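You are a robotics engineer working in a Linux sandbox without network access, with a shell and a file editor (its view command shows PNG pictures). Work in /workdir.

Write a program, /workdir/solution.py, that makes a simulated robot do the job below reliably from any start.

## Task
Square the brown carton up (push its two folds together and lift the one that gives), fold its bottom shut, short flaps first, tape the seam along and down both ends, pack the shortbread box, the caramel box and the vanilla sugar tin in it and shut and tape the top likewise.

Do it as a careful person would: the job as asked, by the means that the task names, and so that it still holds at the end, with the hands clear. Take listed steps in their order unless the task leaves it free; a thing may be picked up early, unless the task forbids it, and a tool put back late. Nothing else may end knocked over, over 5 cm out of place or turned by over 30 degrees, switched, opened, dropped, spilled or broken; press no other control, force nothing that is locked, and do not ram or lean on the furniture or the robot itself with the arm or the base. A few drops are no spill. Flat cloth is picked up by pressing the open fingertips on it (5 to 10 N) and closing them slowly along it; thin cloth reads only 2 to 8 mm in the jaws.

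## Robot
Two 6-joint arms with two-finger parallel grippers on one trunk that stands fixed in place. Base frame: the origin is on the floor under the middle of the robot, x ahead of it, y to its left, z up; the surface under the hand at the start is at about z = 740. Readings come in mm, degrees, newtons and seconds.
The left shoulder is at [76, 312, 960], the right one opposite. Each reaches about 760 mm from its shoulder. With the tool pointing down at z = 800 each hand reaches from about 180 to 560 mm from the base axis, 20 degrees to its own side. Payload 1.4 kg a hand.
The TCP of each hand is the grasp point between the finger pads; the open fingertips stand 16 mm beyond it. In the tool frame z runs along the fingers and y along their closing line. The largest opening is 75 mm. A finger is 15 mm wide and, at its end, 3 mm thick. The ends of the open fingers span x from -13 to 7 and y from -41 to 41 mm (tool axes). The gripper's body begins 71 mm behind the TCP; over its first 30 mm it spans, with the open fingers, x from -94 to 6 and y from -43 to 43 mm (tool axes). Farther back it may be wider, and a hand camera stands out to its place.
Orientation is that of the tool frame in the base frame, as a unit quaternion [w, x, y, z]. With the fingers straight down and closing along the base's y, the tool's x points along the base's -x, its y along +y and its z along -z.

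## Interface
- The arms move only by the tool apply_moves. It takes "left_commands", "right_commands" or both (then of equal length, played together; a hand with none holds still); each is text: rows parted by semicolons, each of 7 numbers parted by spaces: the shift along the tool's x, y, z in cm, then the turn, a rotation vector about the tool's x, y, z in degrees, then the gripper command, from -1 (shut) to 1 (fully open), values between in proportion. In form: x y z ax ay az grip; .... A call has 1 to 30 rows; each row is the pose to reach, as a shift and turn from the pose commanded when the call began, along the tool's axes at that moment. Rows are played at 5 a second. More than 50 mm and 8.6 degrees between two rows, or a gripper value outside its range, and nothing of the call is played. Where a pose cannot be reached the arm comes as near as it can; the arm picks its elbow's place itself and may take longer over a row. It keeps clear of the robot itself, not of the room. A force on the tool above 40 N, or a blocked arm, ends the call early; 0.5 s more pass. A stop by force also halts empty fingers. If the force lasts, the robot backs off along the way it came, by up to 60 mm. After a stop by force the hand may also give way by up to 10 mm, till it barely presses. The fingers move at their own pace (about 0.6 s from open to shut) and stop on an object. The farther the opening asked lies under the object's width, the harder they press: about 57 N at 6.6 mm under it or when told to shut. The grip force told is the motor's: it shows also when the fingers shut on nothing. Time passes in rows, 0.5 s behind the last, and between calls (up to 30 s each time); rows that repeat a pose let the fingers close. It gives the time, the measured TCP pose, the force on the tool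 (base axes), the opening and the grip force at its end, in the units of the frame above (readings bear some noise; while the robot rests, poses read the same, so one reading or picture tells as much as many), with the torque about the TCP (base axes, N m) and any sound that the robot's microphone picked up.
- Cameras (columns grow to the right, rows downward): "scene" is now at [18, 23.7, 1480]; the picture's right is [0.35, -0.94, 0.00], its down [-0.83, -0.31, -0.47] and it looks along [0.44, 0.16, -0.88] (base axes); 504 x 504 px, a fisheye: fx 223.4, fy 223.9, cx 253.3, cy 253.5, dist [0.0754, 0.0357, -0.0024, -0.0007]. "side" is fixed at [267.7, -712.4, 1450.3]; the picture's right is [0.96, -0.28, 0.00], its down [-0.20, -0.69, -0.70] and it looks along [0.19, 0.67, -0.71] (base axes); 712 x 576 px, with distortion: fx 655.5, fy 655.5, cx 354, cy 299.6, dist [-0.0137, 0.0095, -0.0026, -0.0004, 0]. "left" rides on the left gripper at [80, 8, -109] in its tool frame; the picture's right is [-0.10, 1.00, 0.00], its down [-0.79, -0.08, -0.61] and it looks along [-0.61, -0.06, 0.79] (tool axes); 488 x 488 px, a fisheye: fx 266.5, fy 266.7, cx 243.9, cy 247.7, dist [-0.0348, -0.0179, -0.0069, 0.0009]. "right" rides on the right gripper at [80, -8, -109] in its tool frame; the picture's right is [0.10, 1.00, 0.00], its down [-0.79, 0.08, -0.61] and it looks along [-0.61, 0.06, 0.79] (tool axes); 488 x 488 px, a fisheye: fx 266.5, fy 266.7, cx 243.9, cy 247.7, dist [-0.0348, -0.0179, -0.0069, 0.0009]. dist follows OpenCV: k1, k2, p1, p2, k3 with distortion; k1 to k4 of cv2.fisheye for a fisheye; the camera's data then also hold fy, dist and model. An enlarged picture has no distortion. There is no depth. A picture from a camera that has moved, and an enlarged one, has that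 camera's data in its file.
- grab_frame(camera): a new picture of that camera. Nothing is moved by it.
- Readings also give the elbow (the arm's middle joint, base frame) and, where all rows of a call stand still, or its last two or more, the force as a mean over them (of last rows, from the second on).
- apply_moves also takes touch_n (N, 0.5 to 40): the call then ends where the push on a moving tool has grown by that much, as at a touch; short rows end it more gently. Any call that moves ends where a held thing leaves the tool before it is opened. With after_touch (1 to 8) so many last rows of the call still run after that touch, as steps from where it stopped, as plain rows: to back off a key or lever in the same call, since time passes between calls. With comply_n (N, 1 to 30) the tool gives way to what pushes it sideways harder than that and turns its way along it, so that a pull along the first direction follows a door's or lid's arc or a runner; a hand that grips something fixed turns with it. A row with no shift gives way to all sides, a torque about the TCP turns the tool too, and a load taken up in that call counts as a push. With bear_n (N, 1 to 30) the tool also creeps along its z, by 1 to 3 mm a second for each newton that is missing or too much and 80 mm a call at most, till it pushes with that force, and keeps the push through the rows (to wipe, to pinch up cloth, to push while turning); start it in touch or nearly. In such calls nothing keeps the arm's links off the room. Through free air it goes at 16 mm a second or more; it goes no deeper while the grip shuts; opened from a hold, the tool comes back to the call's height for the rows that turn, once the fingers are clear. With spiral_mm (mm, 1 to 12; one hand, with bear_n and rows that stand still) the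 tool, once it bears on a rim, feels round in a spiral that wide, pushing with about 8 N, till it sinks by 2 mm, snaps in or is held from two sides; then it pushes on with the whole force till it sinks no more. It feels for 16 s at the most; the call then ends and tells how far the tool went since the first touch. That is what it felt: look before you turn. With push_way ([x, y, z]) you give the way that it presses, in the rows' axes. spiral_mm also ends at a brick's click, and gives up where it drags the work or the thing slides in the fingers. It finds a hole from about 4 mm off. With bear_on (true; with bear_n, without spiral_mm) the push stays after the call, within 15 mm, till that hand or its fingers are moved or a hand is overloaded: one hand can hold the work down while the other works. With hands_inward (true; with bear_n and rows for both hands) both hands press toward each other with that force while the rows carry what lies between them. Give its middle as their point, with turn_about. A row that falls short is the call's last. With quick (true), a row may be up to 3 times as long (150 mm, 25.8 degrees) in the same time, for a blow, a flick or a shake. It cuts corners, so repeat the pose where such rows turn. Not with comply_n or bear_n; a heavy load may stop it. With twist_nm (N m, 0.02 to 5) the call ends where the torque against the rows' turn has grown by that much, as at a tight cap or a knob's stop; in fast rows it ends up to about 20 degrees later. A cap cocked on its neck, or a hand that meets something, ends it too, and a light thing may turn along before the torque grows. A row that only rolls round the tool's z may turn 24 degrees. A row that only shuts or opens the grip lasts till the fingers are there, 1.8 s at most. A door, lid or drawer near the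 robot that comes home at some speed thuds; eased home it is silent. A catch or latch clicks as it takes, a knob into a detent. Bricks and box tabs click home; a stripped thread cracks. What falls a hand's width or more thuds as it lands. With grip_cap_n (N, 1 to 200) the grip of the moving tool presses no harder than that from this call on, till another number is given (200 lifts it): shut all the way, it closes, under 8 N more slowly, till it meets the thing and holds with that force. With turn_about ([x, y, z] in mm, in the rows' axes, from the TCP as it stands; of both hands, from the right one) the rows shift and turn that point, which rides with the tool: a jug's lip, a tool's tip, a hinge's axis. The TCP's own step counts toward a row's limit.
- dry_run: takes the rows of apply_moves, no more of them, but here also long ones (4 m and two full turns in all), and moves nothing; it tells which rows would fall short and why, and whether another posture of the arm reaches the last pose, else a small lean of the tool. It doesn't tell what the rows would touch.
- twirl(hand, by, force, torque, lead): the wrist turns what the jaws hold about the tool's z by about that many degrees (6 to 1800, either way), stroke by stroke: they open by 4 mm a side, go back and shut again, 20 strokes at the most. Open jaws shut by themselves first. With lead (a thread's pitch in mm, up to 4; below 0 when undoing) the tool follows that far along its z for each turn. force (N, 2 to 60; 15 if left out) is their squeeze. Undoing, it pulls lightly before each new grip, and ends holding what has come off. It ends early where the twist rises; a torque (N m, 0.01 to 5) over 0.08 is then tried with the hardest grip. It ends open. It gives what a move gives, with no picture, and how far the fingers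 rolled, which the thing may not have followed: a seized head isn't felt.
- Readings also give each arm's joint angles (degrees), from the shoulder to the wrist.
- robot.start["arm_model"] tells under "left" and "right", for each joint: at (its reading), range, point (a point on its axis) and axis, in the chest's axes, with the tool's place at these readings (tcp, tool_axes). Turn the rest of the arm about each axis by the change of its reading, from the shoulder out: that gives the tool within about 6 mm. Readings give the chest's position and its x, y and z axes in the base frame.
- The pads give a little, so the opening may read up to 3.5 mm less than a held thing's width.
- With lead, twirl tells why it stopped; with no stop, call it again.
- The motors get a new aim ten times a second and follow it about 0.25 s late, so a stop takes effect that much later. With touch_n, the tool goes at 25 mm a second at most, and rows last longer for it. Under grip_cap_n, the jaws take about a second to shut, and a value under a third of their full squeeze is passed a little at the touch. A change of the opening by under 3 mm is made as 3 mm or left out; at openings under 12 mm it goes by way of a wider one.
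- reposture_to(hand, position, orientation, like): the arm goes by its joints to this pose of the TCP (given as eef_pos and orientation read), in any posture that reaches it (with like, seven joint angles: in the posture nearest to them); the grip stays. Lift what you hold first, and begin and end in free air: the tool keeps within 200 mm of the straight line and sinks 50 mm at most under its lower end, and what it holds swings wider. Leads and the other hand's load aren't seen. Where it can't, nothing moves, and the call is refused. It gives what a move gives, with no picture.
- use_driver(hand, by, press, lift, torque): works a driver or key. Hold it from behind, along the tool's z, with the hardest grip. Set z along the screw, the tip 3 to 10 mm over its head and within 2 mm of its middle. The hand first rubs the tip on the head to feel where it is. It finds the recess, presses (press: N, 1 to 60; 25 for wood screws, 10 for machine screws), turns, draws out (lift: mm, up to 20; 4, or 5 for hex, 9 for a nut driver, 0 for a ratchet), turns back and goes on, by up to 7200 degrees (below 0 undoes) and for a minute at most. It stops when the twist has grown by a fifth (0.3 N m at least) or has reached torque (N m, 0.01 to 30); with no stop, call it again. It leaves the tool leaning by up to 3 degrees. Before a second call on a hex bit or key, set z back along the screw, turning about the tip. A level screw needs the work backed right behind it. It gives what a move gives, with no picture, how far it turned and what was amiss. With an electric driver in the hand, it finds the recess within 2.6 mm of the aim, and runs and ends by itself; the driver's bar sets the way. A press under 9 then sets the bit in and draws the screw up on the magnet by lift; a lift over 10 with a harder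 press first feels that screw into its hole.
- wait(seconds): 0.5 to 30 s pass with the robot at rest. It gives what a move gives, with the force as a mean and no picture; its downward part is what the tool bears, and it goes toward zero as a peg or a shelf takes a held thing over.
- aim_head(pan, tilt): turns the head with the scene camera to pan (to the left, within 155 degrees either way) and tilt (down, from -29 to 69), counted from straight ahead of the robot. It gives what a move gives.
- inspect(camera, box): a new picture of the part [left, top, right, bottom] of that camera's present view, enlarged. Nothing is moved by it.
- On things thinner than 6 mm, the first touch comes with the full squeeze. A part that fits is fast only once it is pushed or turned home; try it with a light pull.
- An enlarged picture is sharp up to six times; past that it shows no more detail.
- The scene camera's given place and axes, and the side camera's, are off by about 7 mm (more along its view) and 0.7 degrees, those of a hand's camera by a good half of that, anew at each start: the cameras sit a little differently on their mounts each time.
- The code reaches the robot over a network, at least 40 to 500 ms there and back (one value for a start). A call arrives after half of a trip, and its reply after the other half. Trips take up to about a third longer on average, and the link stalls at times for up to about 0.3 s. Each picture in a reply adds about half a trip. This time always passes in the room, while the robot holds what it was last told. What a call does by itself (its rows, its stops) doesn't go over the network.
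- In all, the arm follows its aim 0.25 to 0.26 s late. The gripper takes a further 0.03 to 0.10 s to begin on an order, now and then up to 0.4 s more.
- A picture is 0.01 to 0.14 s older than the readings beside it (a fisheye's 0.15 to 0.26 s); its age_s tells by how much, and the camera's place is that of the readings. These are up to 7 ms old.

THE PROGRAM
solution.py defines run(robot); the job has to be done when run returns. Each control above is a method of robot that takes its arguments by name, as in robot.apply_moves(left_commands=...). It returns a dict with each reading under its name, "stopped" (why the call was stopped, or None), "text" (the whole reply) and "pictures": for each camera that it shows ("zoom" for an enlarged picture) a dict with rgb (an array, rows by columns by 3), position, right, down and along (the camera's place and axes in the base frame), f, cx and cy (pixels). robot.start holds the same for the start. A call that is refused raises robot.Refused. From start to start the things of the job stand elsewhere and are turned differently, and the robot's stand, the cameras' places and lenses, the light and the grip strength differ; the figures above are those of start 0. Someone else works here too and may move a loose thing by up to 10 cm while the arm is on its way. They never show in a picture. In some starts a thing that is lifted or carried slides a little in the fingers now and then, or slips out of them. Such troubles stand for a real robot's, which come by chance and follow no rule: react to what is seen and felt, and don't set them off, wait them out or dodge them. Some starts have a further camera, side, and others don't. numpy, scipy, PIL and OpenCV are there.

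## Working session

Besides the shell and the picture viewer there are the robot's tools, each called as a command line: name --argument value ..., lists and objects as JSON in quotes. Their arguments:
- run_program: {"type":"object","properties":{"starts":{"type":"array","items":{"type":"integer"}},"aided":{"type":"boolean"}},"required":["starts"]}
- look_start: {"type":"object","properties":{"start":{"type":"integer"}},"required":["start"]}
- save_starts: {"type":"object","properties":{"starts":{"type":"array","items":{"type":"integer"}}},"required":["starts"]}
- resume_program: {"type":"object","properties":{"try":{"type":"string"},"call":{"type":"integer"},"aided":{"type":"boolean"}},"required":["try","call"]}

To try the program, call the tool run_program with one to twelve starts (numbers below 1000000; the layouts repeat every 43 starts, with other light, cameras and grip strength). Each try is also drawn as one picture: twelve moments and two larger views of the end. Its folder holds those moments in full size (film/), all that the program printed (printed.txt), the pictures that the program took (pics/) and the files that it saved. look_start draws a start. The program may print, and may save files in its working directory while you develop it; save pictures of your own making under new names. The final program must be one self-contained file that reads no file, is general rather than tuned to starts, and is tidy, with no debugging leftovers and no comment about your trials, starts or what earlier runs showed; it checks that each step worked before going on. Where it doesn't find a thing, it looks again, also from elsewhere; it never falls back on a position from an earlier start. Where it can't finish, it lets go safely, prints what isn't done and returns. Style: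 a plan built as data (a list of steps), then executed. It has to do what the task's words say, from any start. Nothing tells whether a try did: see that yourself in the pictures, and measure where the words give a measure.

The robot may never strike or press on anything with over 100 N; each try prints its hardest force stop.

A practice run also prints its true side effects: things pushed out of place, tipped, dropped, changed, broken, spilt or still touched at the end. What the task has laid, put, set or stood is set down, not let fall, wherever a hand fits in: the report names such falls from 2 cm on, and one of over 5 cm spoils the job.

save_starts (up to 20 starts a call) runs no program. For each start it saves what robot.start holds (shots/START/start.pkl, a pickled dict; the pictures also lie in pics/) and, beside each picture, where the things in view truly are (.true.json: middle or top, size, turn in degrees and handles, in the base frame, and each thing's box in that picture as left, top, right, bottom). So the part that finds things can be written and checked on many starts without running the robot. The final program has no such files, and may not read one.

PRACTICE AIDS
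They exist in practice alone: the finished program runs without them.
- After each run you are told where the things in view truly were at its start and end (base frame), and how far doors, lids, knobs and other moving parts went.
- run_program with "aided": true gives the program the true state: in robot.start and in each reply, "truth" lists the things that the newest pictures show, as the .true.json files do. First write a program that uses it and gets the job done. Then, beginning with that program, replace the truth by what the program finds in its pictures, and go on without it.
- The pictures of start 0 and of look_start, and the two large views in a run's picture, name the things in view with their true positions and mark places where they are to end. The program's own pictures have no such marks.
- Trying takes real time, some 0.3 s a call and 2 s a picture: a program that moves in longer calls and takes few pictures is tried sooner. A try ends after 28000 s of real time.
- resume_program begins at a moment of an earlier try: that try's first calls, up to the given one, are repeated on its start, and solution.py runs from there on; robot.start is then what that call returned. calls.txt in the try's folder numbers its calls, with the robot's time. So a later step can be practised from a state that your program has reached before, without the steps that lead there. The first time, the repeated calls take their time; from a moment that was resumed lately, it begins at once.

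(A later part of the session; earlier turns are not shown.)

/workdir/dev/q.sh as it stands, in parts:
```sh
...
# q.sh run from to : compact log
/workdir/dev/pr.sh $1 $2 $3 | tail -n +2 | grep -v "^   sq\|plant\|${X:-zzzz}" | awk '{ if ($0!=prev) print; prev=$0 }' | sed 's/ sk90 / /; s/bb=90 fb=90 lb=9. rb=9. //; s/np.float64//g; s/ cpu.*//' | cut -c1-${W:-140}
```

run_program --starts '[95,11,12,18]' --aided true

```text
start 95: the program crashed; ended at 1493 s after 545 calls; force stops 0; side effects: none; picture: runs/116_start95/film.png
truly, at the start (base frame, mm): brown carton middle [302.0, -102.0, 742.0], turned -77.0 degrees; shortbread box middle [515.0, 266.0, 769.0], turned 124.0 degrees; brown carton inside top [259.0, -112.0, 818.0], turned -77.0 degrees; caramel box middle [429.0, 205.0, 766.0], turned 128.0 degrees; vanilla sugar tin middle [337.0, 152.0, 768.0], turned 133.0 degrees; brown carton left wall middle [294.0, -68.0, 748.0], turned to 2.0 degrees (shut 90.0, open 0.0); brown carton back wall middle [337.0, -248.0, 751.0], turned to 178.0 degrees (shut 90.0, open 0.0); brown carton front bottom flap middle [216.0, -122.0, 742.0], turned to 0.0 degrees (shut 90.0, open 0.0); brown carton left bottom flap middle [212.0, -87.0, 748.0], turned to 0.0 degrees (shut 90.0, open 0.0); brown carton back bottom flap middle [250.0, -268.0, 751.0], turned to 0.0 degrees (shut 90.0, open 0.0); brown carton front top flap middle [389.0, -82.0, 742.0], turned to 0.0 degrees (shut 90.0, open 0.0); brown carton left top flap middle [377.0, -48.0, 748.0], turned to 0.0 degrees (shut 90.0, open 0.0); brown carton back top flap middle [423.0, -227.0, 751.0], turned to 0.0 degrees (shut 90.0, open 0.0); brown carton right wall middle [345.0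, -282.0, 744.0], turned to 2.0 degrees (shut 90.0, open 0.0); brown carton right bottom flap middle [262.0, -301.0, 744.0], turned to -0.0 degrees (shut 90.0, open 0.0); brown carton right top flap middle [427.0, -263.0, 744.0], turned to -0.0 degrees (shut 90.0, open 0.0)
truly, at the end (base frame, mm): brown carton middle [445.0, -182.0, 792.0], turned -55.0 degrees; shortbread box middle [371.0, -255.0, 767.0], turned -51.0 degrees; brown carton inside top [382.0, -227.0, 748.0], turned -55.0 degrees; caramel box middle [414.0, -217.0, 765.0], turned 129.0 degrees; vanilla sugar tin middle [366.0, -234.0, 806.0], turned -142.0 degrees; brown carton back top flap middle [342.0, -251.0, 866.0], turned to 53.3 degrees (shut 90.0, open 0.0); brown carton right top flap middle [424.0, -285.0, 840.0], turned to 88.2 degrees (shut 90.0, open 0.0); brown carton back wall middle [317.0, -268.0, 792.0], turned to 88.8 degrees (shut 90.0, open 0.0); brown carton front top flap middle [420.0, -200.0, 866.0], turned to 53.1 degrees (shut 90.0, open 0.0); brown carton right wall middle [446.0, -317.0, 792.0], turned to 91.2 degrees (shut 90.0, open 0.0); brown carton left top flap middle [338.0, -166.0, 839.0], turned to 90.2 degrees (shut 90.0, open 0.0); brown carton back bottom flap middle [349.0, -246.0, 742.0], turned to 90.0 degrees (shut 90.0, open 0.0); brown carton right bottom flap middle [424.0, -285.0, 745.0], turned to 89.7 degrees (shut 90.0, open 0.0); red tape gun middle [415.0, -565.0, 778.0], turned 24.0 degrees; brown carton left wall middle [316.0, -134.0, 792.0], turned to 91.2 degrees (shut 90.0, open 0.0); tape board middle [425.0, -558.0, 744.0], turned -102.0 degrees
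truly, parts that move: brown carton left wall turns from 90 (shut) to 0 (open) degrees: 2 at the start, 2 to 133 on the way, 91.2 at the end; brown carton back wall turns from 90 (shut) to 0 (open) degrees: 178 at the start, 47 to 178 on the way, 88.8 at the end; brown carton front bottom flap turns from 90 (shut) to 0 (open) degrees: 0 at the start, -1.5 to 90.4 on the way, 90 at the end; brown carton left bottom flap turns from 90 (shut) to 0 (open) degrees: 0 at the start, 0 to 151.5 on the way, 89.7 at the end; brown carton back bottom flap turns from 90 (shut) to 0 (open) degrees: 0 at the start, -39.7 to 90.4 on the way, 90 at the end; brown carton front top flap turns from 90 (shut) to 0 (open) degrees: 0 at the start, -6.9 to 90.3 on the way, 53.1 at the end; brown carton left top flap turns from 90 (shut) to 0 (open) degrees: 0 at the start, 0 to 148.9 on the way, 90.2 at the end; brown carton back top flap turns from 90 (shut) to 0 (open) degrees: 0 at the start, -3.2 to 90.3 on the way, 53.3 at the end
2) y-55 t90 bb=90 fb=90 lb=90 rb=90 bt=60 ft=90 lt=90 rt=90 lw=91 
  see carton (379 -223 125) sc 0.36 sk90  err (-1.6 2.6 -0.0)
   rest (91, 50, 88, 56) 90
 <> c(445 -182 792) y-55 t90 bb=90 fb=90 lb=90 rb=90 bt=53 ft=53 lt=90 rt=88 lw=91 
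== 23 tape the top along and down both ends [0] call 522 t 1422 cpu 121
  plan taping ('-2', None)
  plan sealing_place [375.0 -230.0 844.0 | x -0.53 0.85 0.00]
  plan towing ('8', 64.0, ['right'])
  see carton (380 -223 125) sc 0.38 sk90  err (-0.9 2.6 -0.3)
   tow lag ['(-3 -3 0)']
tow     R(377 -227 846) F(1 3 7) o64.0 <> c(445 -182 792) y-55 t90 bb=90 fb=90 lb=90 rb=90 bt=87 ft=87 lt=90 rt=90 lw=91 
  see carton (380 -223 125) sc 0.39 sk90  err (-0.9 2.6 -0.3)
  plan taping ('-1', None)
  plan sealing_place [375.0 -230.0 844.0 | x -0.53 0.85 0.00]
  plan towing ('8', 64.0, ['right'])
  see carton (380 -223 125) sc 0.38 sk90  err (-0.9 2.6 -0.3)
   tow lag ['(-3 -3 0)']
tow     R(377 -227 847) F(2 4 8) o64.0 <> c(445 -182 792) y-55 t90 bb=90 fb=90 lb=90 rb=90 bt=86 ft=86 lt=90 rt=90 lw=91 
  see carton (380 -223 125) sc 0.40 sk90  err (-0.9 2.6 -0.3)
  plan taping ('-1', None)
  plan sealing_place [375.0 -230.0 844.0 | x -0.53 0.85 0.00]
  plan towing ('8', 64.0, ['right'])
  see carton (380 -223 125) sc 0.38 sk90  err (-0.9 2.6 -0.3)
   tow lag ['(-4 -4 0)']
tow     R(377 -227 847) F(3 4 8) o64.2 <> c(445 -182 792) y-55 t90 bb=90 fb=90 lb=90 rb=90 bt=87 ft=86 lt=90 rt=90 lw=91 
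   tow lag ['(-3 -4 0)']
tow     R(377 -227 846) F(3 3 8) o64.0 <> c(445 -182 792) y-55 t90 bb=90 fb=90 lb=90 rb=90 bt=88 ft=86 lt=90 rt=90 lw=91 
   tow lag ['(-2 -2 0)']
tow     R(375 -229 847) F(2 4 8) o64.2 <> c(445 -182 792) y-55 t90 bb=90 fb=90 lb=90 rb=90 bt=88 ft=85 lt=90 rt=90 lw=91 
  see carton (380 -223 125) sc 0.40 sk90  err (-0.9 2.6 -0.3)
  plan taping ('-1', None)
  plan taping ('-1', None)
Traceback (most recent call last):
  File "solution.py", line 2633, in run
    def run(robot): drive(robot)
                    ~~~~~^^^^^^^
  File "solution.py", line 2624, in drive
    step(job,*arguments); break
    ~~~~^^^^^^^^^^^^^^^^
  File "solution.py", line 2344, in tape
    lean = planner.taping(bench.carton, 10)[1][0]
           ~~~~~~~~~~~~~~~~~~~~~~~~~~~~~~~~~~~^^^
TypeError: 'NoneType' object is not subscriptable

start 11: the program ran to its end; ended at 621 s after 256 calls; force stops 0; side effects: parcel gun is still touched; picture: runs/116_start11/film.png
truly, at the start (base frame, mm): brown carton middle [506.0, -106.0, 742.0], turned -99.0 degrees; shortbread box middle [538.0, 295.0, 769.0], turned 156.0 degrees; brown carton inside top [462.0, -100.0, 818.0], turned -99.0 degrees; caramel box middle [497.0, 199.0, 766.0], turned 160.0 degrees; vanilla sugar tin middle [446.0, 105.0, 768.0], turned 164.0 degrees; brown carton front bottom flap middle [418.0, -93.0, 742.0], turned to 0.0 degrees (shut 90.0, open 0.0); brown carton left bottom flap middle [428.0, -59.0, 748.0], turned to 0.0 degrees (shut 90.0, open 0.0); brown carton back bottom flap middle [396.0, -241.0, 751.0], turned to 0.0 degrees (shut 90.0, open 0.0); brown carton right bottom flap middle [395.0, -277.0, 744.0], turned to -0.0 degrees (shut 90.0, open 0.0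); brown carton left wall middle [512.0, -72.0, 748.0], turned to 2.0 degrees (shut 90.0, open 0.0); brown carton back wall middle [484.0, -255.0, 751.0], turned to 178.0 degrees (shut 90.0, open 0.0); brown carton right wall middle [479.0, -289.0, 744.0], turned to 2.0 degrees (shut 90.0, open 0.0); brown carton left top flap middle [596.0, -84.0, 748.0], turned to 0.0 degrees (shut 90.0, open 0.0); brown carton front top flap middle [594.0, -119.0, 742.0], turned to 0.0 degrees (shut 90.0, open 0.0); brown carton back top flap middle [572.0, -268.0, 751.0], turned to 0.0 degrees (shut 90.0, open 0.0); brown carton right top flap middle [563.0, -302.0, 744.0], turned to -0.0 degrees (shut 90.0, open 0.0)
truly, at the end (base frame, mm): brown carton middle [379.0, -199.0, 866.0], turned -45.0 degrees; shortbread box middle [538.0, 295.0, 769.0], turned 156.0 degrees; brown carton inside top [433.0, -145.0, 911.0], turned -45.0 degrees; caramel box middle [497.0, 199.0, 766.0], turned 160.0 degrees; vanilla sugar tin middle [446.0, 105.0, 768.0], turned 164.0 degrees; red tape gun middle [234.0, -587.0, 981.0], turned -60.0 degrees; brown carton front bottom flap middle [400.0, -178.0, 940.0], turned to 53.3 degrees (shut 90.0, open 0.0)
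truly, parts that move: brown carton front bottom flap turns from 90 (shut) to 0 (open) degrees: 0 at the start, -0.3 to 90.4 on the way, 53.3 at the end; brown carton left bottom flap turns from 90 (shut) to 0 (open) degrees: 0 at the start, 0 to 151.9 on the way, 91.7 at the end; brown carton back bottom flap turns from 90 (shut) to 0 (open) degrees: 0 at the start, -7.1 to 90.4 on the way, 53.3 at the end; brown carton right bottom flap turns from 90 (shut) to 0 (open) degrees: -0 at the start, -0 to 153 on the way, 92.7 at the end; brown carton left wall turns from 90 (shut) to 0 (open) degrees: 2 at the start, 2 to 133.5 on the way, 87.4 at the end; brown carton back wall turns from 90 (shut) to 0 (open) degrees: 178 at the start, 46.5 to 178 on the way, 92.6 at the end; brown carton right wall turns from 90 (shut) to 0 (open) degrees: 2 at the start, 2 to 133.5 on the way, 87.4 at the end; brown carton left top flap turns from 90 (shut) to 0 (open) degrees: 0 at the start, 0 to 0 on the way, -0 at the end
556 4) sc 0.58  err (18.1 2.3 0.6)
TROUBLE out of the right arm's reach @ ['tape', 'move_gun', 'lay_gun', 'travel']
 <> c(379 -199 866) y-45 t90 bb=53 fb=53 lb=92 rb=93 lw=87 
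TROUBLE in recover out of the right arm's reach
== 11 tape the bottom along and down both ends [1] call 208 t 552 cpu 40
  plan taping ('11', (15, (50, 0), (0, 60, -70)))
  plan taping ('11', (15, (50, 0), (0, 60, -70)))
TROUBLE out of the right arm's reach @ ['tape', 'find_gun', '_f', 'find', 'look_over', 'travel']
 <> c(379 -199 866) y-45 t90 bb=53 fb=53 lb=92 rb=93 lw=87 
TROUBLE in recover out of the right arm's reach
== 11 tape the bottom along and down both ends [2] call 216 t 566 cpu 41
  plan taping ('11', (15, (50, 0), (0, 60, -70)))
  plan taping ('11', (15, (50, 0), (0, 60, -70)))
TROUBLE out of the right arm's reach @ ['tape', 'find_gun', '_f', 'find', 'look_over', 'travel']
 <> c(379 -199 866) y-45 t90 bb=53 fb=53 lb=92 rb=93 lw=87 
TROUBLE in recover out of the right arm's reach
== 11 tape the bottom along and down both ends [3] call 224 t 577 cpu 42
  plan taping ('11', (15, (50, 0), (0, 60, -70)))
  plan taping ('11', (15, (50, 0), (0, 60, -70)))
TROUBLE out of the right arm's reach @ ['tape', 'find_gun', '_f', 'find', 'look_over', 'travel']
 <> c(379 -199 866) y-45 t90 bb=53 fb=53 lb=92 rb=93 lw=87 
TROUBLE in recover out of the right arm's reach
== 11 tape the bottom along and down both ends [4] call 232 t 588 cpu 43
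  plan taping ('11', (15, (50, 0), (0, 60, -70)))
  plan taping ('11', (15, (50, 0), (0, 60, -70)))
TROUBLE out of the right arm's reach @ ['tape', 'find_gun', '_f', 'find', 'look_over', 'travel']
 <> c(379 -199 866) y-45 t90 bb=53 fb=53 lb=92 rb=93 lw=87 
TROUBLE in recover out of the right arm's reach
== 11 tape the bottom along and down both ends [5] call 240 t 599 cpu 44
  plan taping ('11', (15, (50, 0), (0, 60, -70)))
  plan taping ('11', (15, (50, 0), (0, 60, -70)))
TROUBLE out of the right arm's reach @ ['tape', 'find_gun', '_f', 'find', 'look_over', 'travel']
 <> c(379 -199 866) y-45 t90 bb=53 fb=53 lb=92 rb=93 lw=87 
TROUBLE in recover out of the right arm's reach
== 11 tape the bottom along and down both ends [6] call 248 t 610 cpu 45
  plan taping ('11', (15, (50, 0), (0, 60, -70)))
  plan taping ('11', (15, (50, 0), (0, 60, -70)))
TROUBLE out of the right arm's reach @ ['tape', 'find_gun', '_f', 'find', 'look_over', 'travel']
 <> c(379 -199 866) y-45 t90 bb=53 fb=53 lb=92 rb=93 lw=87 
TROUBLE in recover out of the right arm's reach
GAVE UP

start 12: the program ran to its end; ended at 1527 s after 581 calls; force stops 0; side effects: none; picture: runs/116_start12/film.png
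truly, at the start (base frame, mm): brown carton middle [398.0, -155.0, 742.0], turned -90.0 degrees; shortbread box middle [424.0, 234.0, 769.0], turned 147.0 degrees; brown carton inside top [353.0, -155.0, 818.0], turned -90.0 degrees; caramel box middle [369.0, 144.0, 766.0], turned 152.0 degrees; vanilla sugar tin middle [306.0, 58.0, 768.0], turned 156.0 degrees; sweets board middle [369.0, 144.0, 744.0], turned 152.0 degrees; brown carton left bottom flap middle [313.0, -120.0, 748.0], turned to 0.0 degrees (shut 90.0, open 0.0); brown carton front bottom flap middle [309.0, -155.0, 742.0], turned to 0.0 degrees (shut 90.0, open 0.0); brown carton back bottom flap middle [309.0, -305.0, 751.0], turned to 0.0 degrees (shut 90.0, open 0.0); brown carton left wall middle [398.0, -120.0, 748.0], turned to 2.0 degrees (shut 90.0, open 0.0); brown carton back wall middle [398.0, -305.0, 751.0], turned to 178.0 degrees (shut 90.0, open 0.0); brown carton right bottom flap middle [313.0, -340.0, 744.0], turned to -0.0 degrees (shut 90.0, open 0.0); brown carton right wall middle [398.0, -340.0, 744.0], turned to 2.0 degrees (shut 90.0, open 0.0); brown carton left top flap middle [483.0, -120.0, 748.0], turned to 0.0 degrees (shut 90.0, open 0.0); brown carton front top flap middle [487.0, -155.0, 742.0], turned to 0.0 degrees (shut 90.0, open 0.0); brown carton back top flap middle [487.0, -305.0, 751.0], turned to 0.0 degrees (shut 90.0, open 0.0)
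truly, at the end (base frame, mm): brown carton middle [454.0, -271.0, 866.0], turned -34.0 degrees; shortbread box middle [424.0, 234.0, 769.0], turned 147.0 degrees; brown carton inside top [497.0, -207.0, 911.0], turned -34.0 degrees; caramel box middle [369.0, 144.0, 766.0], turned 152.0 degrees; vanilla sugar tin middle [306.0, 58.0, 768.0], turned 156.0 degrees; red tape gun middle [420.0, -600.0, 778.0], turned 18.0 degrees; tape board middle [466.0, -577.0, 744.0], turned -88.0 degrees; brown carton front bottom flap middle [475.0, -239.0, 917.0], turned to 89.7 degrees (shut 90.0, open 0.0); brown carton front top flap middle [454.0, -271.0, 778.0], turned to 0.7 degrees (shut 90.0, open 0.0)
truly, parts that move: brown carton left bottom flap turns from 90 (shut) to 0 (open) degrees: 0 at the start, 0 to 150.2 on the way, 90.4 at the end; brown carton front bottom flap turns from 90 (shut) to 0 (open) degrees: 0 at the start, -1.7 to 90.3 on the way, 89.7 at the end; brown carton back bottom flap turns from 90 (shut) to 0 (open) degrees: 0 at the start, -41.3 to 90.4 on the way, 89.7 at the end; brown carton left wall turns from 90 (shut) to 0 (open) degrees: 2 at the start, 2 to 132.4 on the way, 87.4 at the end; brown carton back wall turns from 90 (shut) to 0 (open) degrees: 178 at the start, 47.6 to 178 on the way, 92.6 at the end; brown carton right bottom flap turns from 90 (shut) to 0 (open) degrees: -0 at the start, -0 to 151.5 on the way, 91.4 at the end; brown carton right wall turns from 90 (shut) to 0 (open) degrees: 2 at the start, 2 to 132.4 on the way, 87.4 at the end; brown carton left top flap turns from 90 (shut) to 0 (open) degrees: 0 at the start, 0 to 1.4 on the way, 0.7 at the end
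 of reach @ ['lay_down', 'shift']
 <> c(455 -270 866) y-34 t90 bb=90 fb=90 lb=90 rb=91 lw=87 
  see carton (499 -208 146) sc 0.33 sk90  err (-1.0 0.8 -0.3)
== 12 roll it on to its side [6] call 538 t 1413 cpu 74
  plan clamping ('-50', {'right': (0, 45, 30)})
  plan towing ('15', 0, ['left', 'right'])
  see carton (499 -207 146) sc 0.42 sk90  err (-1.2 1.5 -0.1)
   tow lag ['(-2 -5 0)', '(33 -3 0)']
tow     L(445 -99 918) F(2 -2 7) R(402 -296 884) F(0 0 -0) <> c(455 -270 867) y-34 t90 bb=90 fb=90 lb=90 rb=91 lw=87 
   tow lag ['(0 -3 0)', '(23 -0 0)']
tow     L(443 -101 918) F(0 1 7) R(412 -299 885) F(-1 -0 0) <> c(454 -270 867) y-34 t90 bb=90 fb=90 lb=90 rb=91 lw=87 
   tow lag ['(-0 -2 0)', '(11 -1 0)']
tow     L(443 -101 918) F(-1 1 7) R(423 -298 885) F(-1 0 0) <> c(455 -270 866) y-34 t90 bb=90 fb=90 lb=90 rb=91 lw=87 
  see carton (499 -208 146) sc 0.32 sk90  err (-1.2 0.7 -0.4)
  plan clamping ('-50', {'right': (0, 45, 30)})
  plan towing ('15', 0, ['left', 'right'])
  see carton (499 -208 146) sc 0.42 sk90  err (-1.2 0.7 -0.2)
   tow lag ['(-1 -2 0)', '(32 -4 0)']
tow     L(444 -100 918) F(-0 1 8) R(402 -294 884) F(1 -1 -1) <> c(454 -270 867) y-34 t90 bb=90 fb=90 lb=90 rb=91 lw=87 
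   tow lag ['(-0 -1 0)', '(23 -0 0)']
tow     L(444 -100 918) F(0 0 6) R(411 -298 884) F(-1 1 -0) <> c(454 -270 867) y-34 t90 bb=90 fb=90 lb=90 rb=91 lw=87 
   tow lag ['(0 -1 0)', '(11 2 0)']
tow     L(443 -100 918) F(-1 1 6) R(422 -300 884) F(-0 -0 -0) <> c(454 -270 867) y-34 t90 bb=90 fb=90 lb=90 rb=91 lw=87 
  see carton (499 -208 146) sc 0.34 sk90  err (-1.2 0.7 -0.4)
  plan clamping ('-50', {'right': (0, 45, 30)})
  plan towing ('15', 0, ['left', 'right'])
  see carton (497 -206 146) sc 0.43 sk90  err (-2.5 2.1 -0.2)
   tow lag ['(1 -5 0)', '(33 -5 0)']
tow     L(444 -99 918) F(-2 0 6) R(402 -295 884) F(1 0 0) <> c(455 -270 866) y-34 t90 bb=90 fb=90 lb=90 rb=91 lw=87 
   tow lag ['(0 -6 0)', '(22 -2 0)']
tow     L(445 -99 918) F(-2 2 6) R(412 -299 884) F(-1 0 0) <> c(455 -270 866) y-34 t90 bb=90 fb=90 lb=90 rb=91 lw=87 
   tow lag ['(2 -4 0)', '(11 1 0)']
tow     L(443 -101 918) F(-3 3 8) R(424 -302 885) F(-0 -0 0) <> c(454 -270 866) y-34 t90 bb=90 fb=90 lb=90 rb=91 lw=87 
  see carton (499 -208 146) sc 0.34 sk90  err (-0.4 0.7 -0.0)
  plan clamping ('-50', {'right': (0, 45, 30)})
TROUBLE the carton is out of reach @ ['lay_down', 'shift']
 <> c(454 -271 866) y-34 t90 bb=90 fb=90 lb=90 rb=91 lw=87 
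  see carton (499 -208 146) sc 0.34 sk90  err (-0.4 0.7 -0.0)
GAVE UP

start 18: the program ran to its end; ended at 1578 s after 535 calls; force stops 0; side effects: none; picture: runs/116_start18/film.png
truly, at the start (base frame, mm): brown carton middle [425.0, -105.0, 742.0], turned -99.0 degrees; shortbread box middle [564.0, 123.0, 769.0], turned 41.0 degrees; brown carton inside top [381.0, -98.0, 818.0], turned -99.0 degrees; caramel box middle [492.0, 200.0, 766.0], turned 46.0 degrees; vanilla sugar tin middle [428.0, 284.0, 768.0], turned 50.0 degrees; brown carton left bottom flap middle [347.0, -57.0, 748.0], turned to 0.0 degrees (shut 90.0, open 0.0); brown carton front bottom flap middle [338.0, -91.0, 742.0], turned to 0.0 degrees (shut 90.0, open 0.0); brown carton left wall middle [431.0, -70.0, 748.0], turned to 2.0 degrees (shut 90.0, open 0.0); brown carton back bottom flap middle [314.0, -239.0, 751.0], turned to 0.0 degrees (shut 90.0, open 0.0); brown carton back wall middle [401.0, -253.0, 751.0], turned to 178.0 degrees (shut 90.0, open 0.0); brown carton right bottom flap middle [312.0, -274.0, 744.0], turned to -0.0 degrees (shut 90.0, open 0.0); brown carton left top flap middle [515.0, -84.0, 748.0], turned to 0.0 degrees (shut 90.0, open 0.0); brown carton front top flap middle [513.0, -119.0, 742.0], turned to 0.0 degrees (shut 90.0, open 0.0); brown carton right wall middle [396.0, -288.0, 744.0], turned to 2.0 degrees (shut 90.0, open 0.0); brown carton back top flap middle [489.0, -267.0, 751.0], turned to 0.0 degrees (shut 90.0, open 0.0); brown carton right top flap middle [480.0, -301.0, 744.0], turned to -0.0 degrees (shut 90.0, open 0.0)
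truly, at the end (base frame, mm): shortbread box middle [432.0, -197.0, 767.0], turned -46.0 degrees; brown carton inside top [455.0, -161.0, 748.0], turned -52.0 degrees; caramel box middle [474.0, -131.0, 765.0], turned -48.0 degrees; vanilla sugar tin middle [444.0, -160.0, 805.0], turned -141.0 degrees; red tape gun middle [540.0, -576.0, 778.0], turned 2.0 degrees; tape board middle [547.0, -575.0, 744.0], turned -93.0 degrees
truly, parts that move: brown carton left bottom flap turns from 90 (shut) to 0 (open) degrees: 0 at the start, 0 to 151.3 on the way, 89.7 at the end; brown carton front bottom flap turns from 90 (shut) to 0 (open) degrees: 0 at the start, -1.5 to 90.4 on the way, 90 at the end; brown carton left wall turns from 90 (shut) to 0 (open) degrees: 2 at the start, 2 to 132.5 on the way, 91.2 at the end; brown carton back bottom flap turns from 90 (shut) to 0 (open) degrees: 0 at the start, -28 to 90.4 on the way, 90 at the end; brown carton back wall turns from 90 (shut) to 0 (open) degrees: 178 at the start, 47.5 to 178 on the way, 88.8 at the end; brown carton right bottom flap turns from 90 (shut) to 0 (open) degrees: -0 at the start, -0 to 152.5 on the way, 89.7 at the end; brown carton left top flap turns from 90 (shut) to 0 (open) degrees: 0 at the start, -1.1 to 151.6 on the way, 91.8 at the end; brown carton front top flap turns from 90 (shut) to 0 (open) degrees: 0 at the start, -30.1 to 90.3 on the way, 90.3 at the end
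8
  plan taping ('10', (15, (50, 0), (0, 60, -55)))
  plan folding ('15', ('right', 60, 15, 22))
  plan folding ('15', ('right', 60, 15, 22))
  see carton (451 -160 129) sc 0.34 sk90  err (-2.3 -0.1 0.2)
folded  R(455 -110 844) F(-1 1 13) <> c(515 -114 792) y-52 t90 bb=90 fb=90 lb=90 rb=90 bt=58 ft=90 lt=92 rt=90 lw=91 
  see carton (451 -160 129) sc 0.43 sk90  err (-2.9 0.5 0.2)
   rest (91, 52, 85, 54) 90
 <> c(515 -114 792) y-52 t90 bb=90 fb=90 lb=90 rb=90 bt=53 ft=53 lt=92 rt=88 lw=91 
== 23 tape the top along and down both ends [0] call 452 t 1355 cpu 69
  plan taping ('10', (5, (50, 0), (0, 60, -55)))
  plan taping ('10', (5, (50, 0), (0, 60, -55)))
  see tape gun (530 -570 28) sc 0.69  err (-4.4 0.6 -0.6)
  plan parking ('11', ([499.6 -590.4 778.0 | x 0.89 0.46 0.00],))
  see tape gun (542 -568 27) sc 0.63  err (7.9 2.7 -1.2)
  see tape gun (543 -568 29) sc 0.57  err (9.4 3.5 0.5)
    grip 0.48 moved (16 15)
  see tape gun (486 -595 27) sc 0.73  err (-4.0 0.5 -0.4)
  see tape gun (488 -597 29) sc 0.69  err (-1.9 -1.6 0.8)
  plan taping ('10', (5, (50, 0), (0, 60, -55)))
  see carton (451 -160 129) sc 0.41 sk90  err (-2.3 0.5 0.2)
hold    L(395 -95 844) F(-2 2 15) o25.0
 <> c(515 -113 792) y-52 t90 bb=90 fb=90 lb=90 rb=90 bt=90 ft=90 lt=92 rt=90 lw=91 
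   at (85 4 -0)
    grip 0.82 moved (0 1)
   ! 490 heard: rip, snap, rip, rip
   roll (-123, -5, 105, 5, 0) rsrr roller(-124 4 -12) slant 106 F(-8 -1 -6)
   roll (-55, 16, 80, 1, 7) rrr roller(-48 0 14) slant 82 F(-2 -1 3)
    grip 0.80 moved (0 0)
   roll (95, 16, 38, 1, 7) rrrrrrrr roller(97 2 13) slant 39 F(-1 -0 2)
    grip 0.82 moved (0 0)
   roll (123, 6, 38, 0, 2)  roller(123 7 -7) slant 39 F(-0 -1 -3)
   ! 504 heard: rip, rip, snap, rip
   roll (123, -58, 38, -7, 1) rrsr roller(113 9 -60) slant 37 F(6 -0 -3)
   ! 505 heard: snap
   roll (123, -58, 57, -5, 0) s roller(117 -1 -54) slant 55 F(6 -0 -2)
   roll (160, 40, 55, 0, 0)  roller(158 -0 38) slant 55 F(-1 -0 -5)
    grip 0.78 moved (1 1)
  see carton (451 -159 129) sc 0.41 sk90  err (-3.4 0.1 0.4)
   tape (0.38 0.36 0.31 0.25 0.15 0.14 0.18 0.22 0.32)
   tape (0.38 0.36 0.31 0.25 0.15 0.14 0.18 0.22 0.32)
   tape (0.68 0.63 0.66)
== 24 put the tape gun back [0] call 518 t 1544 cpu 76
  see tape gun (485 -592 29) sc 0.73  err (-4.6 1.1 0.1)
  see tape gun (496 -590 29) sc 0.61  err (5.7 3.2 -0.5)
    grip 0.24 moved (12 11)
  see tape gun (538 -574 2) sc 0.75  err (-2.0 2.3 -0.0)
== 25 take the hands clear [0] call 535 t 1577 cpu 77
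FINISHED
```

```bash
cd /workdir/dev; f() { sed 's/ sk90 / /; s/bb=90 fb=90 lb=9. rb=9. //; s/np.float64//g; s/ cpu.*//; s/ t90 / /' | awk '{ if ($0!=prev) print; prev=$0 }' | cut -c1-150; }; for s in 95 11 12 18; do echo "--- $s"; grep "TROUBLE\|!stop.*force\|wedge\|^clamp" /workdir/runs/116_start$s/printed.txt | f | head -12; done; echo; awk '/^== 11 .*\[0\]/,/^== 11 .*\[1\]/' /workdir/runs/116_start11/printed.txt | f
```

```text
--- 95
clamp   L(305 -126 876) F(-4 8 -2) R(405 -337 871) F(2 -7 -1) <> c(312 -253 894) y-63 t101 lw=87 
clamp   L(301 -98 900) F(-2 8 -1) R(357 -324 904) F(2 -9 -1) <> c(368 -205 910) y-79 t149 lw=87 
clamp   L(366 -57 895) F(-3 7 0) R(365 -287 894) F(-2 -7 -0) <> c(404 -175 909) y-94 t156 lw=87 
clamp   L(422 -57 842) F(-1 7 1) R(417 -286 848) F(-2 -6 1) <> c(466 -175 888) y-95 t137 lw=87 
TROUBLE the caramel box is not where it was @ ['pack', 'pick', 'hover', '<lambda>', 'refind_goods']
--- 11
TROUBLE out of the right arm's reach @ ['tape', 'move_gun', 'lay_gun', 'travel']
TROUBLE in recover out of the right arm's reach
TROUBLE out of the right arm's reach @ ['tape', 'find_gun', '_f', 'find', 'look_over', 'travel']
TROUBLE in recover out of the right arm's reach
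TROUBLE out of the right arm's reach @ ['tape', 'find_gun', '_f', 'find', 'look_over', 'travel']
TROUBLE in recover out of the right arm's reach
TROUBLE out of the right arm's reach @ ['tape', 'find_gun', '_f', 'find', 'look_over', 'travel']
TROUBLE in recover out of the right arm's reach
TROUBLE out of the right arm's reach @ ['tape', 'find_gun', '_f', 'find', 'look_over', 'travel']
TROUBLE in recover out of the right arm's reach
TROUBLE out of the right arm's reach @ ['tape', 'find_gun', '_f', 'find', 'look_over', 'travel']
TROUBLE in recover out of the right arm's reach
--- 12
TROUBLE the tape does not run along the seam and down both ends @ ['tape']
TROUBLE the carton is out of reach @ ['lay_down', 'shift']
--- 18
clamp   L(368 -27 872) F(-3 6 -1) R(456 -235 873) F(2 -5 -1) <> c(370 -147 889) y-67 t98 lw=87 
clamp   L(338 -52 904) F(-3 6 -1) R(406 -268 902) F(2 -6 -1) <> c(347 -166 943) y-71 t134 lw=87 
clamp   L(367 -65 893) F(-4 6 -0) R(414 -286 895) F(-0 -6 -2) <> c(396 -172 942) y-77 t175 lw=87 
clamp   L(422 -54 847) F(-4 8 1) R(465 -276 849) F(-1 -6 2) <> c(453 -161 895) y-77 t180 lw=87 

== 11 tape the bottom along and down both ends [0] call 192 t 521
  plan taping ('11', (15, (50, 0), (0, 60, -70)))
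  see tape gun (623 -558 3) sc 0.81  err (1.2 0.4 -0.2)
  plan parking ('2', ([568.3 -590.2 778.0 | x 0.92 0.40 0.00],))
  see tape gun (638 -558 4) sc 0.56  err (16.2 -0.4 0.6)
  see tape gun (640 -556 4) sc 0.58  err (18.1 2.3 0.6)
TROUBLE out of the right arm's reach @ ['tape', 'move_gun', 'lay_gun', 'travel']
 <> c(379 -199 866) y-45 bb=53 fb=53 lb=92 rb=93 lw=87 
TROUBLE in recover out of the right arm's reach
== 11 tape the bottom along and down both ends [1] call 208 t 552
```

```bash
cd /workdir/dev; f() { sed 's/ sk90 / /; s/bb=90 fb=90 lb=9. rb=9. //; s/np.float64//g; s/ cpu.*//; s/ t90 / /' | awk '{ if ($0!=prev) print; prev=$0 }' | cut -c1-150; }; awk '/^== 11 .*\[0\]/,/^== 12 .*\[1\]/' /workdir/runs/116_start12/printed.txt | f | head -75
```

```text
== 11 tape the bottom along and down both ends [0] call 198 t 531
  plan taping ('12', (15, (50, 0), (180, 60, -55)))
  see tape gun (448 -568 7) sc 0.75  err (-6.7 7.3 0.3)
  plan parking ('10', ([420.7 -594.0 778.0 | x 0.96 0.29 0.00],))
  see tape gun (459 -574 7) sc 0.63  err (4.3 0.5 0.0)
  see tape gun (459 -574 7) sc 0.68  err (4.3 0.5 0.0)
    grip 0.21 moved (4 7)
  see tape gun (410 -591 17) sc 0.73  err (-7.2 7.3 0.0)
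  see tape gun (416 -597 17) sc 0.70  err (-0.5 1.2 0.0)
  plan taping ('12', (15, (50, 0), (180, 60, -55)))
  see carton (472 -155 137) sc 0.33  err (-3.2 2.9 0.3)
hold    L(412 -99 918) F(-1 1 14) o24.9
 <> c(419 -212 866) y-43 lw=87 
   at (82 0 2)
    grip 0.83 moved (1 1)
   roll (-123, -5, 105, 5, 0) rr roller(-122 5 -13) slant 106 F(-4 1 -6)
   roll (-55, 16, 80, 1, 7) rrr roller(-46 2 12) slant 82 F(-1 -0 4)
    grip 0.79 moved (0 0)
   roll (95, 16, 38, 1, 7) rrrrrr roller(97 3 11) slant 39 F(0 -0 2)
    grip 0.82 moved (0 0)
   roll (123, 6, 38, 0, 2)  roller(127 5 -6) slant 39 F(-1 2 -4)
   roll (123, -58, 38, -7, 1) r roller(70 46 -48) slant 29 F(1 -1 -3)
   roll (123, -58, 57, -5, 0)  roller(77 24 -53) slant 50 F(-1 1 -6)
   roll (123, -58, 68, -5, 0)  roller(75 10 -49) slant 61 F(1 -1 -4)
   ! 252 heard: snap
   roll (160, 40, 55, 0, 0) s roller(159 -0 40) slant 55 F(-1 0 -3)
    grip 0.78 moved (0 0)
  see carton (469 -190 146) sc 0.24  err (-32.8 21.3 -0.5)
   tape (0.31 0.28 0.28 0.23 0.15 0.17 0.13 0.11 0.54)
   tape (0.03 0.02 0.02)
TROUBLE the tape does not run along the seam and down both ends @ ['tape']
 <> c(457 -273 866) y-33 lw=87 
  see carton (505 -214 147) sc 0.37  err (4.0 -3.4 -0.3)
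== 11 tape the bottom along and down both ends [1] call 271 t 718
   tape (0.43 0.37 0.28 0.30 0.25 0.23 0.20 0.13 0.15)
   tape (0.74 0.76 0.84)
== 12 roll it on to its side [0] call 271 t 718
  plan clamping ('-50', {'right': (0, 45, 30)})
  plan towing ('13', 0, ['left', 'right'])
  see carton (501 -211 147) sc 0.50  err (-0.9 0.1 -0.3)
  plan towing ('15', 0, ['left', 'right'])
  see carton (500 -210 147) sc 0.51  err (-1.5 0.7 -0.3)
   tow lag ['(3 0 0)', '(33 -5 0)']
tow     L(440 -123 921) F(-0 0 8) R(405 -314 886) F(1 -0 0) <> c(457 -273 866) y-33 lw=87 
   tow lag ['(1 -1 0)', '(24 0 0)']
tow     L(442 -122 921) F(-1 2 8) R(415 -319 886) F(-1 0 -1) <> c(457 -273 866) y-33 lw=87 
   tow lag ['(1 -1 0)', '(13 1 0)']
tow     L(442 -122 922) F(-1 0 7) R(426 -319 886) F(-0 0 -0) <> c(457 -273 866) y-33 lw=87 
  see carton (501 -210 147) sc 0.37  err (-0.9 -0.3 -0.3)
  plan clamping ('-50', {'right': (0, 45, 30)})
  plan towing ('15', 0, ['left', 'right'])
  see carton (501 -210 147) sc 0.50  err (-0.9 -0.3 -0.3)
   tow lag ['(3 3 0)', '(31 -4 0)']
tow     L(441 -124 921) F(-1 0 7) R(404 -313 885) F(1 -0 0) <> c(457 -273 866) y-33 lw=87 
   tow lag ['(-0 -0 0)', '(21 -0 0)']
tow     L(444 -122 922) F(0 -1 8) R(414 -317 886) F(-1 2 -0) <> c(457 -273 866) y-33 lw=87 
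   tow lag ['(0 -1 0)', '(9 1 0)']
tow     L(443 -121 922) F(0 -1 7) R(426 -318 886) F(-1 0 -0) <> c(457 -273 866) y-33 lw=87 
  see carton (501 -210 147) sc 0.37  err (-1.3 -0.1 -0.4)
  plan clamping ('-50', {'right': (0, 45, 30)})
  plan towing ('15', 0, ['left', 'right'])
  see carton (500 -209 147) sc 0.51  err (-1.9 0.5 -0.4)
   tow lag ['(2 3 0)', '(32 -6 0)']
tow     L(441 -124 922) F(1 -0 8) R(405 -313 886) F(1 -0 0) <> c(457 -273 866) y-33 lw=87 
   tow lag ['(0 0 0)', '(23 1 0)']
tow     L(443 -121 922) F(2 -2 7) R(414 -321 887) F(-1 0 -0) <> c(457 -273 866) y-33 lw=87 
   tow lag ['(0 0 0)', '(12 0 0)']
tow     L(443 -121 921) F(1 -0 7) R(424 -320 886) F(-0 -0 1) <> c(457 -273 866) y-33 lw=87 
  see carton (500 -210 147) sc 0.39  err (-2.0 0.1 -0.4)
  plan clamping ('-50', {'right': (0, 45, 30)})
TROUBLE the carton is out of reach @ ['lay_down', 'shift']
 <> c(457 -273 866) y-33 lw=87 
  see carton (501 -210 147) sc 0.38  err (-1.4 -0.5 -0.4)
== 12 roll it on to its side [1] call 317 t 834
```

```bash
cd /workdir/dev; cat mkworld.py; cat sheet.py; ls /workdir/shots; f() { sed 's/ sk90 / /; s/bb=90 fb=90 lb=9. rb=9. //; s/np.float64//g; s/ cpu.*//; s/ t90 / /' | awk '{ if ($0!=prev) print; prev=$0 }' | cut -c1-150; }; awk '/^== 19 /,/^== 23 /' /workdir/runs/116_start95/printed.txt | f | grep -v "^level\|^deep\|plan folding"; awk '/^== 19 /,/^== 22 /' /workdir/runs/116_start18/printed.txt | f | grep "^ <>\|^folded"; ls /workdir/runs/116_start12/film
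```

```text
from lib import *
from multiprocessing import Pool
def one(s):
    D=calibrated(s); v=D['scene']; T=D['truth']; sc,L,lean=find_leaflet(Edges(v))
    B={}
    B['leaflet']=(L*Pose(R=turn(Y,lean))*Pose((20,0,LEAFLET_HEIGHT/2)),vec(22,LEAFLET_WIDTH/2,LEAFLET_HEIGHT/2))
    for n in GOODS: B[n]=(flat_pose(*T[n]['centre'],T[n]['yaw']),GOODS[n][0]/2)
    c=T['caramel box']; B['goods board']=(flat_pose(*c['centre'][:2],744.5,c['yaw']),GOODS_BOARD/2)
    c=T['tape board']; B['gun board']=(flat_pose(*c['centre'][:2],744.5,c['yaw']+90),GUN_BOARD/2)
    return s,dict(edge=table_edge(v),boxes={k:(p.p,p.R,h) for k,(p,h) in B.items()},gun=(gunT(D).p,gunT(D).R),flat=(cartonT(D).p,cartonT(D).R))
if __name__=='__main__': pickle.dump(dict(Pool(2).map(one,STARTS)),open('cache/worlds.pkl','wb'))
#!/usr/bin/env python3
"""sheet.py [run|last] [first] [count] [cols] [width] : contact sheet of a run's pictures -> /tmp/a.png ; prints printed.txt with -p"""
import sys,glob,os
from PIL import Image, ImageDraw
a=sys.argv[1:]
run=sorted(glob.glob('/workdir/runs/*'),key=lambda p:int(os.path.basename(p).split('_')[0]))[-1] if not a or a[0]=='last' else glob.glob('/workdir/runs/%03d_start%s'%(int(a[0].split('_')[0]),(a[0].split('_')+['*'])[1]))[0]
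files=[f for f in sorted(glob.glob(run+'/pics/*.png')) if not os.path.basename(f).startswith('000_')]
files=[f for f in files if not os.environ.get('Z') or 'zoom' in f]
sel=a[1] if len(a)>1 else ':'
if ':' in sel:
    lo,hi=sel.split(':'); files=files[int(lo) if lo else None:int(hi) if hi else None]
else:
    files=[f for n in sel.split(',') for f in files if int(os.path.basename(f).split('_')[0])==int(n)]
cols=int(a[2]) if len(a)>2 else 3
w=int(a[3]) if len(a)>3 else 520
ims=[Image.open(f).convert('RGB') for f in files]
h=max(int(w*i.height/i.width) for i in ims)
W=Image.new('RGB',(w*min(cols,len(ims)),h*((len(ims)+cols-1)//cols)))
for k,(f,i) in enumerate(zip(files,ims)):
    i=i.resize((w,int(w*i.height/i.width)),Image.LANCZOS); ImageDraw.Draw(i).text((3,3),os.path.basename(f),fill=(255,255,0))
    W.paste(i,(w*(k%cols),h*(k//cols)))
W.save('/tmp/a.png'); print(run,len(ims),W.size)
0
1
10
11
12
13
14
15
16
17
18
19
2
3
4
5
6
7
8
9
== 19 pinch the top's left short flap level [0] call 434 t 1133
  plan crimping ('15', ('right', 1, 10, 15))
  see carton (441 -169 100) sc 0.34  err (-2.0 0.5 2.1)
   d 33 gf 2        R(404 -77 808) F(-1 -0 2) o34.1 <> c(518 -155 792) y-82 lt=135 rt=70 lw=87 
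   d 36 gf 3        R(403 -73 807) F(-1 1 4) o22.2 <> c(518 -156 792) y-82 lt=149 rt=70 lw=87 
   d 37 gf 4        R(403 -73 807) F(0 0 4) o22.2 <> c(518 -156 792) y-82 lt=149 rt=70 lw=87 
  see carton (441 -169 100) sc 0.31  err (-0.9 0.5 2.3)
   rest (91, 0, 74, 2) 90
 <> c(518 -156 792) y-82 lt=92 rt=70 lw=87 
== 20 pinch the top's right short flap level [0] call 446 t 1168
  plan crimping ('15', ('right', -1, 10, 15))
  see carton (441 -169 100) sc 0.33  err (-0.9 1.1 2.3)
   d 32 gf 16        R(439 -271 809) F(0 -0 4) o35.6 <> c(518 -158 792) y-82 lt=90 rt=132 lw=87 
   d 35 gf 16        R(439 -271 809) F(1 -0 5) o35.6 <> c(518 -158 792) y-82 lt=90 rt=132 lw=87 
   d 35 gf 15        R(439 -271 809) F(-1 0 3) o35.6 <> c(518 -158 792) y-82 lt=90 rt=132 lw=87 
  see carton (441 -171 100) sc 0.36  err (-1.4 0.5 2.3)
   rest (91, 0, 88, 2) 90
 <> c(518 -158 792) y-82 lt=90 rt=80 lw=87 
== 21 fold the top's near long flap [0] call 458 t 1204
  plan taping ('-50', (15, (60, 0), (0, 60, -55)))
  plan sealing_place [375.0 -230.0 844.0 | x -0.53 0.85 0.00]
  plan pulling ('12', 64.0, ['right'])
  see carton (440 -171 100) sc 0.35  err (-2.1 0.5 2.3)
  see carton (379 -217 124) sc 0.27  err (-0.7 1.8 0.1)
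  plan taping ('1', (35, (50, 0), (0, 60, -55)))
  plan sealing_place [375.0 -230.0 844.0 | x -0.53 0.85 0.00]
  plan pulling ('12', 64.0, ['right'])
  see carton (380 -217 124) sc 0.31  err (0.0 2.4 0.7)
  see carton (377 -221 125) sc 0.31  err (-0.8 1.5 0.2)
  plan taping ('-1', None)
  plan sealing_place [375.0 -230.0 844.0 | x -0.53 0.85 0.00]
  plan pulling ('11', 64.0, ['right'])
  see carton (378 -221 125) sc 0.30  err (-0.2 2.3 0.6)
  see carton (377 -222 124) sc 0.29  err (-0.3 1.9 -0.4)
  plan taping ('-1', None)
  see carton (377 -221 124) sc 0.30  err (-0.9 2.5 -0.4)
folded  R(364 -270 843) F(-2 0 16) <> c(446 -182 792) y-55 bt=90 lt=90 rt=90 lw=91 
  see carton (382 -223 125) sc 0.36  err (-0.5 1.9 -0.1)
   rest (91, 50, 88, 2) 90
 <> c(446 -182 792) y-55 bt=53 lt=90 rt=86 lw=91 
== 22 fold the top's far long flap [0] call 494 t 1325
  plan taping ('0', (35, (50, 0), (0, 60, -55)))
  plan sealing_place [375.0 -230.0 844.0 | x -0.53 0.85 0.00]
  plan pulling ('9', 64.0, ['right'])
  see carton (381 -222 125) sc 0.38  err (-1.1 2.5 -0.1)
   ! 500 right hand out of reach, approached as far as the arm can: row 1 (row 1: the arm can't take that pose from this posture; short by 
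   anchor right True (14 3)
  see carton (382 -223 125) sc 0.35  err (-0.5 1.9 -0.3)
  plan taping ('1', (35, (50, 0), (0, 60, -55)))
  plan sealing_place [375.0 -230.0 844.0 | x -0.53 0.85 0.00]
  plan pulling ('9', 64.0, ['right'])
  see carton (381 -223 125) sc 0.35  err (-1.2 2.1 -0.1)
  see carton (381 -223 125) sc 0.35  err (-1.5 2.1 -0.0)
  plan taping ('1', (35, (50, 0), (0, 60, -55)))
  see carton (382 -224 125) sc 0.36  err (-0.9 1.5 -0.0)
folded  R(390 -187 842) F(1 1 14) <> c(445 -182 792) y-55 bt=60 ft=90 lt=90 rt=90 lw=91 
  see carton (379 -223 125) sc 0.36  err (-1.6 2.6 -0.0)
   rest (91, 50, 88, 56) 90
 <> c(445 -182 792) y-55 bt=53 ft=53 lt=90 rt=88 lw=91 
== 23 tape the top along and down both ends [0] call 522 t 1422
 <> c(508 -109 792) y-53 ft=-9 lt=92 rt=68 lw=87 
 <> c(508 -110 792) y-53 ft=-9 lt=92 rt=80 lw=87 
folded  R(442 -204 843) F(0 1 15) <> c(515 -114 792) y-52 bt=90 ft=-9 lt=92 rt=90 lw=91 
 <> c(515 -113 792) y-52 bt=53 ft=-9 lt=92 rt=86 lw=91 
00_0s.png
01_42s.png
02_83s.png
03_139s.png
04_200s.png
05_335s.png
06_497s.png
07_692s.png
08_856s.png
09_1061s.png
10_1239s.png
11_1527s.png
```

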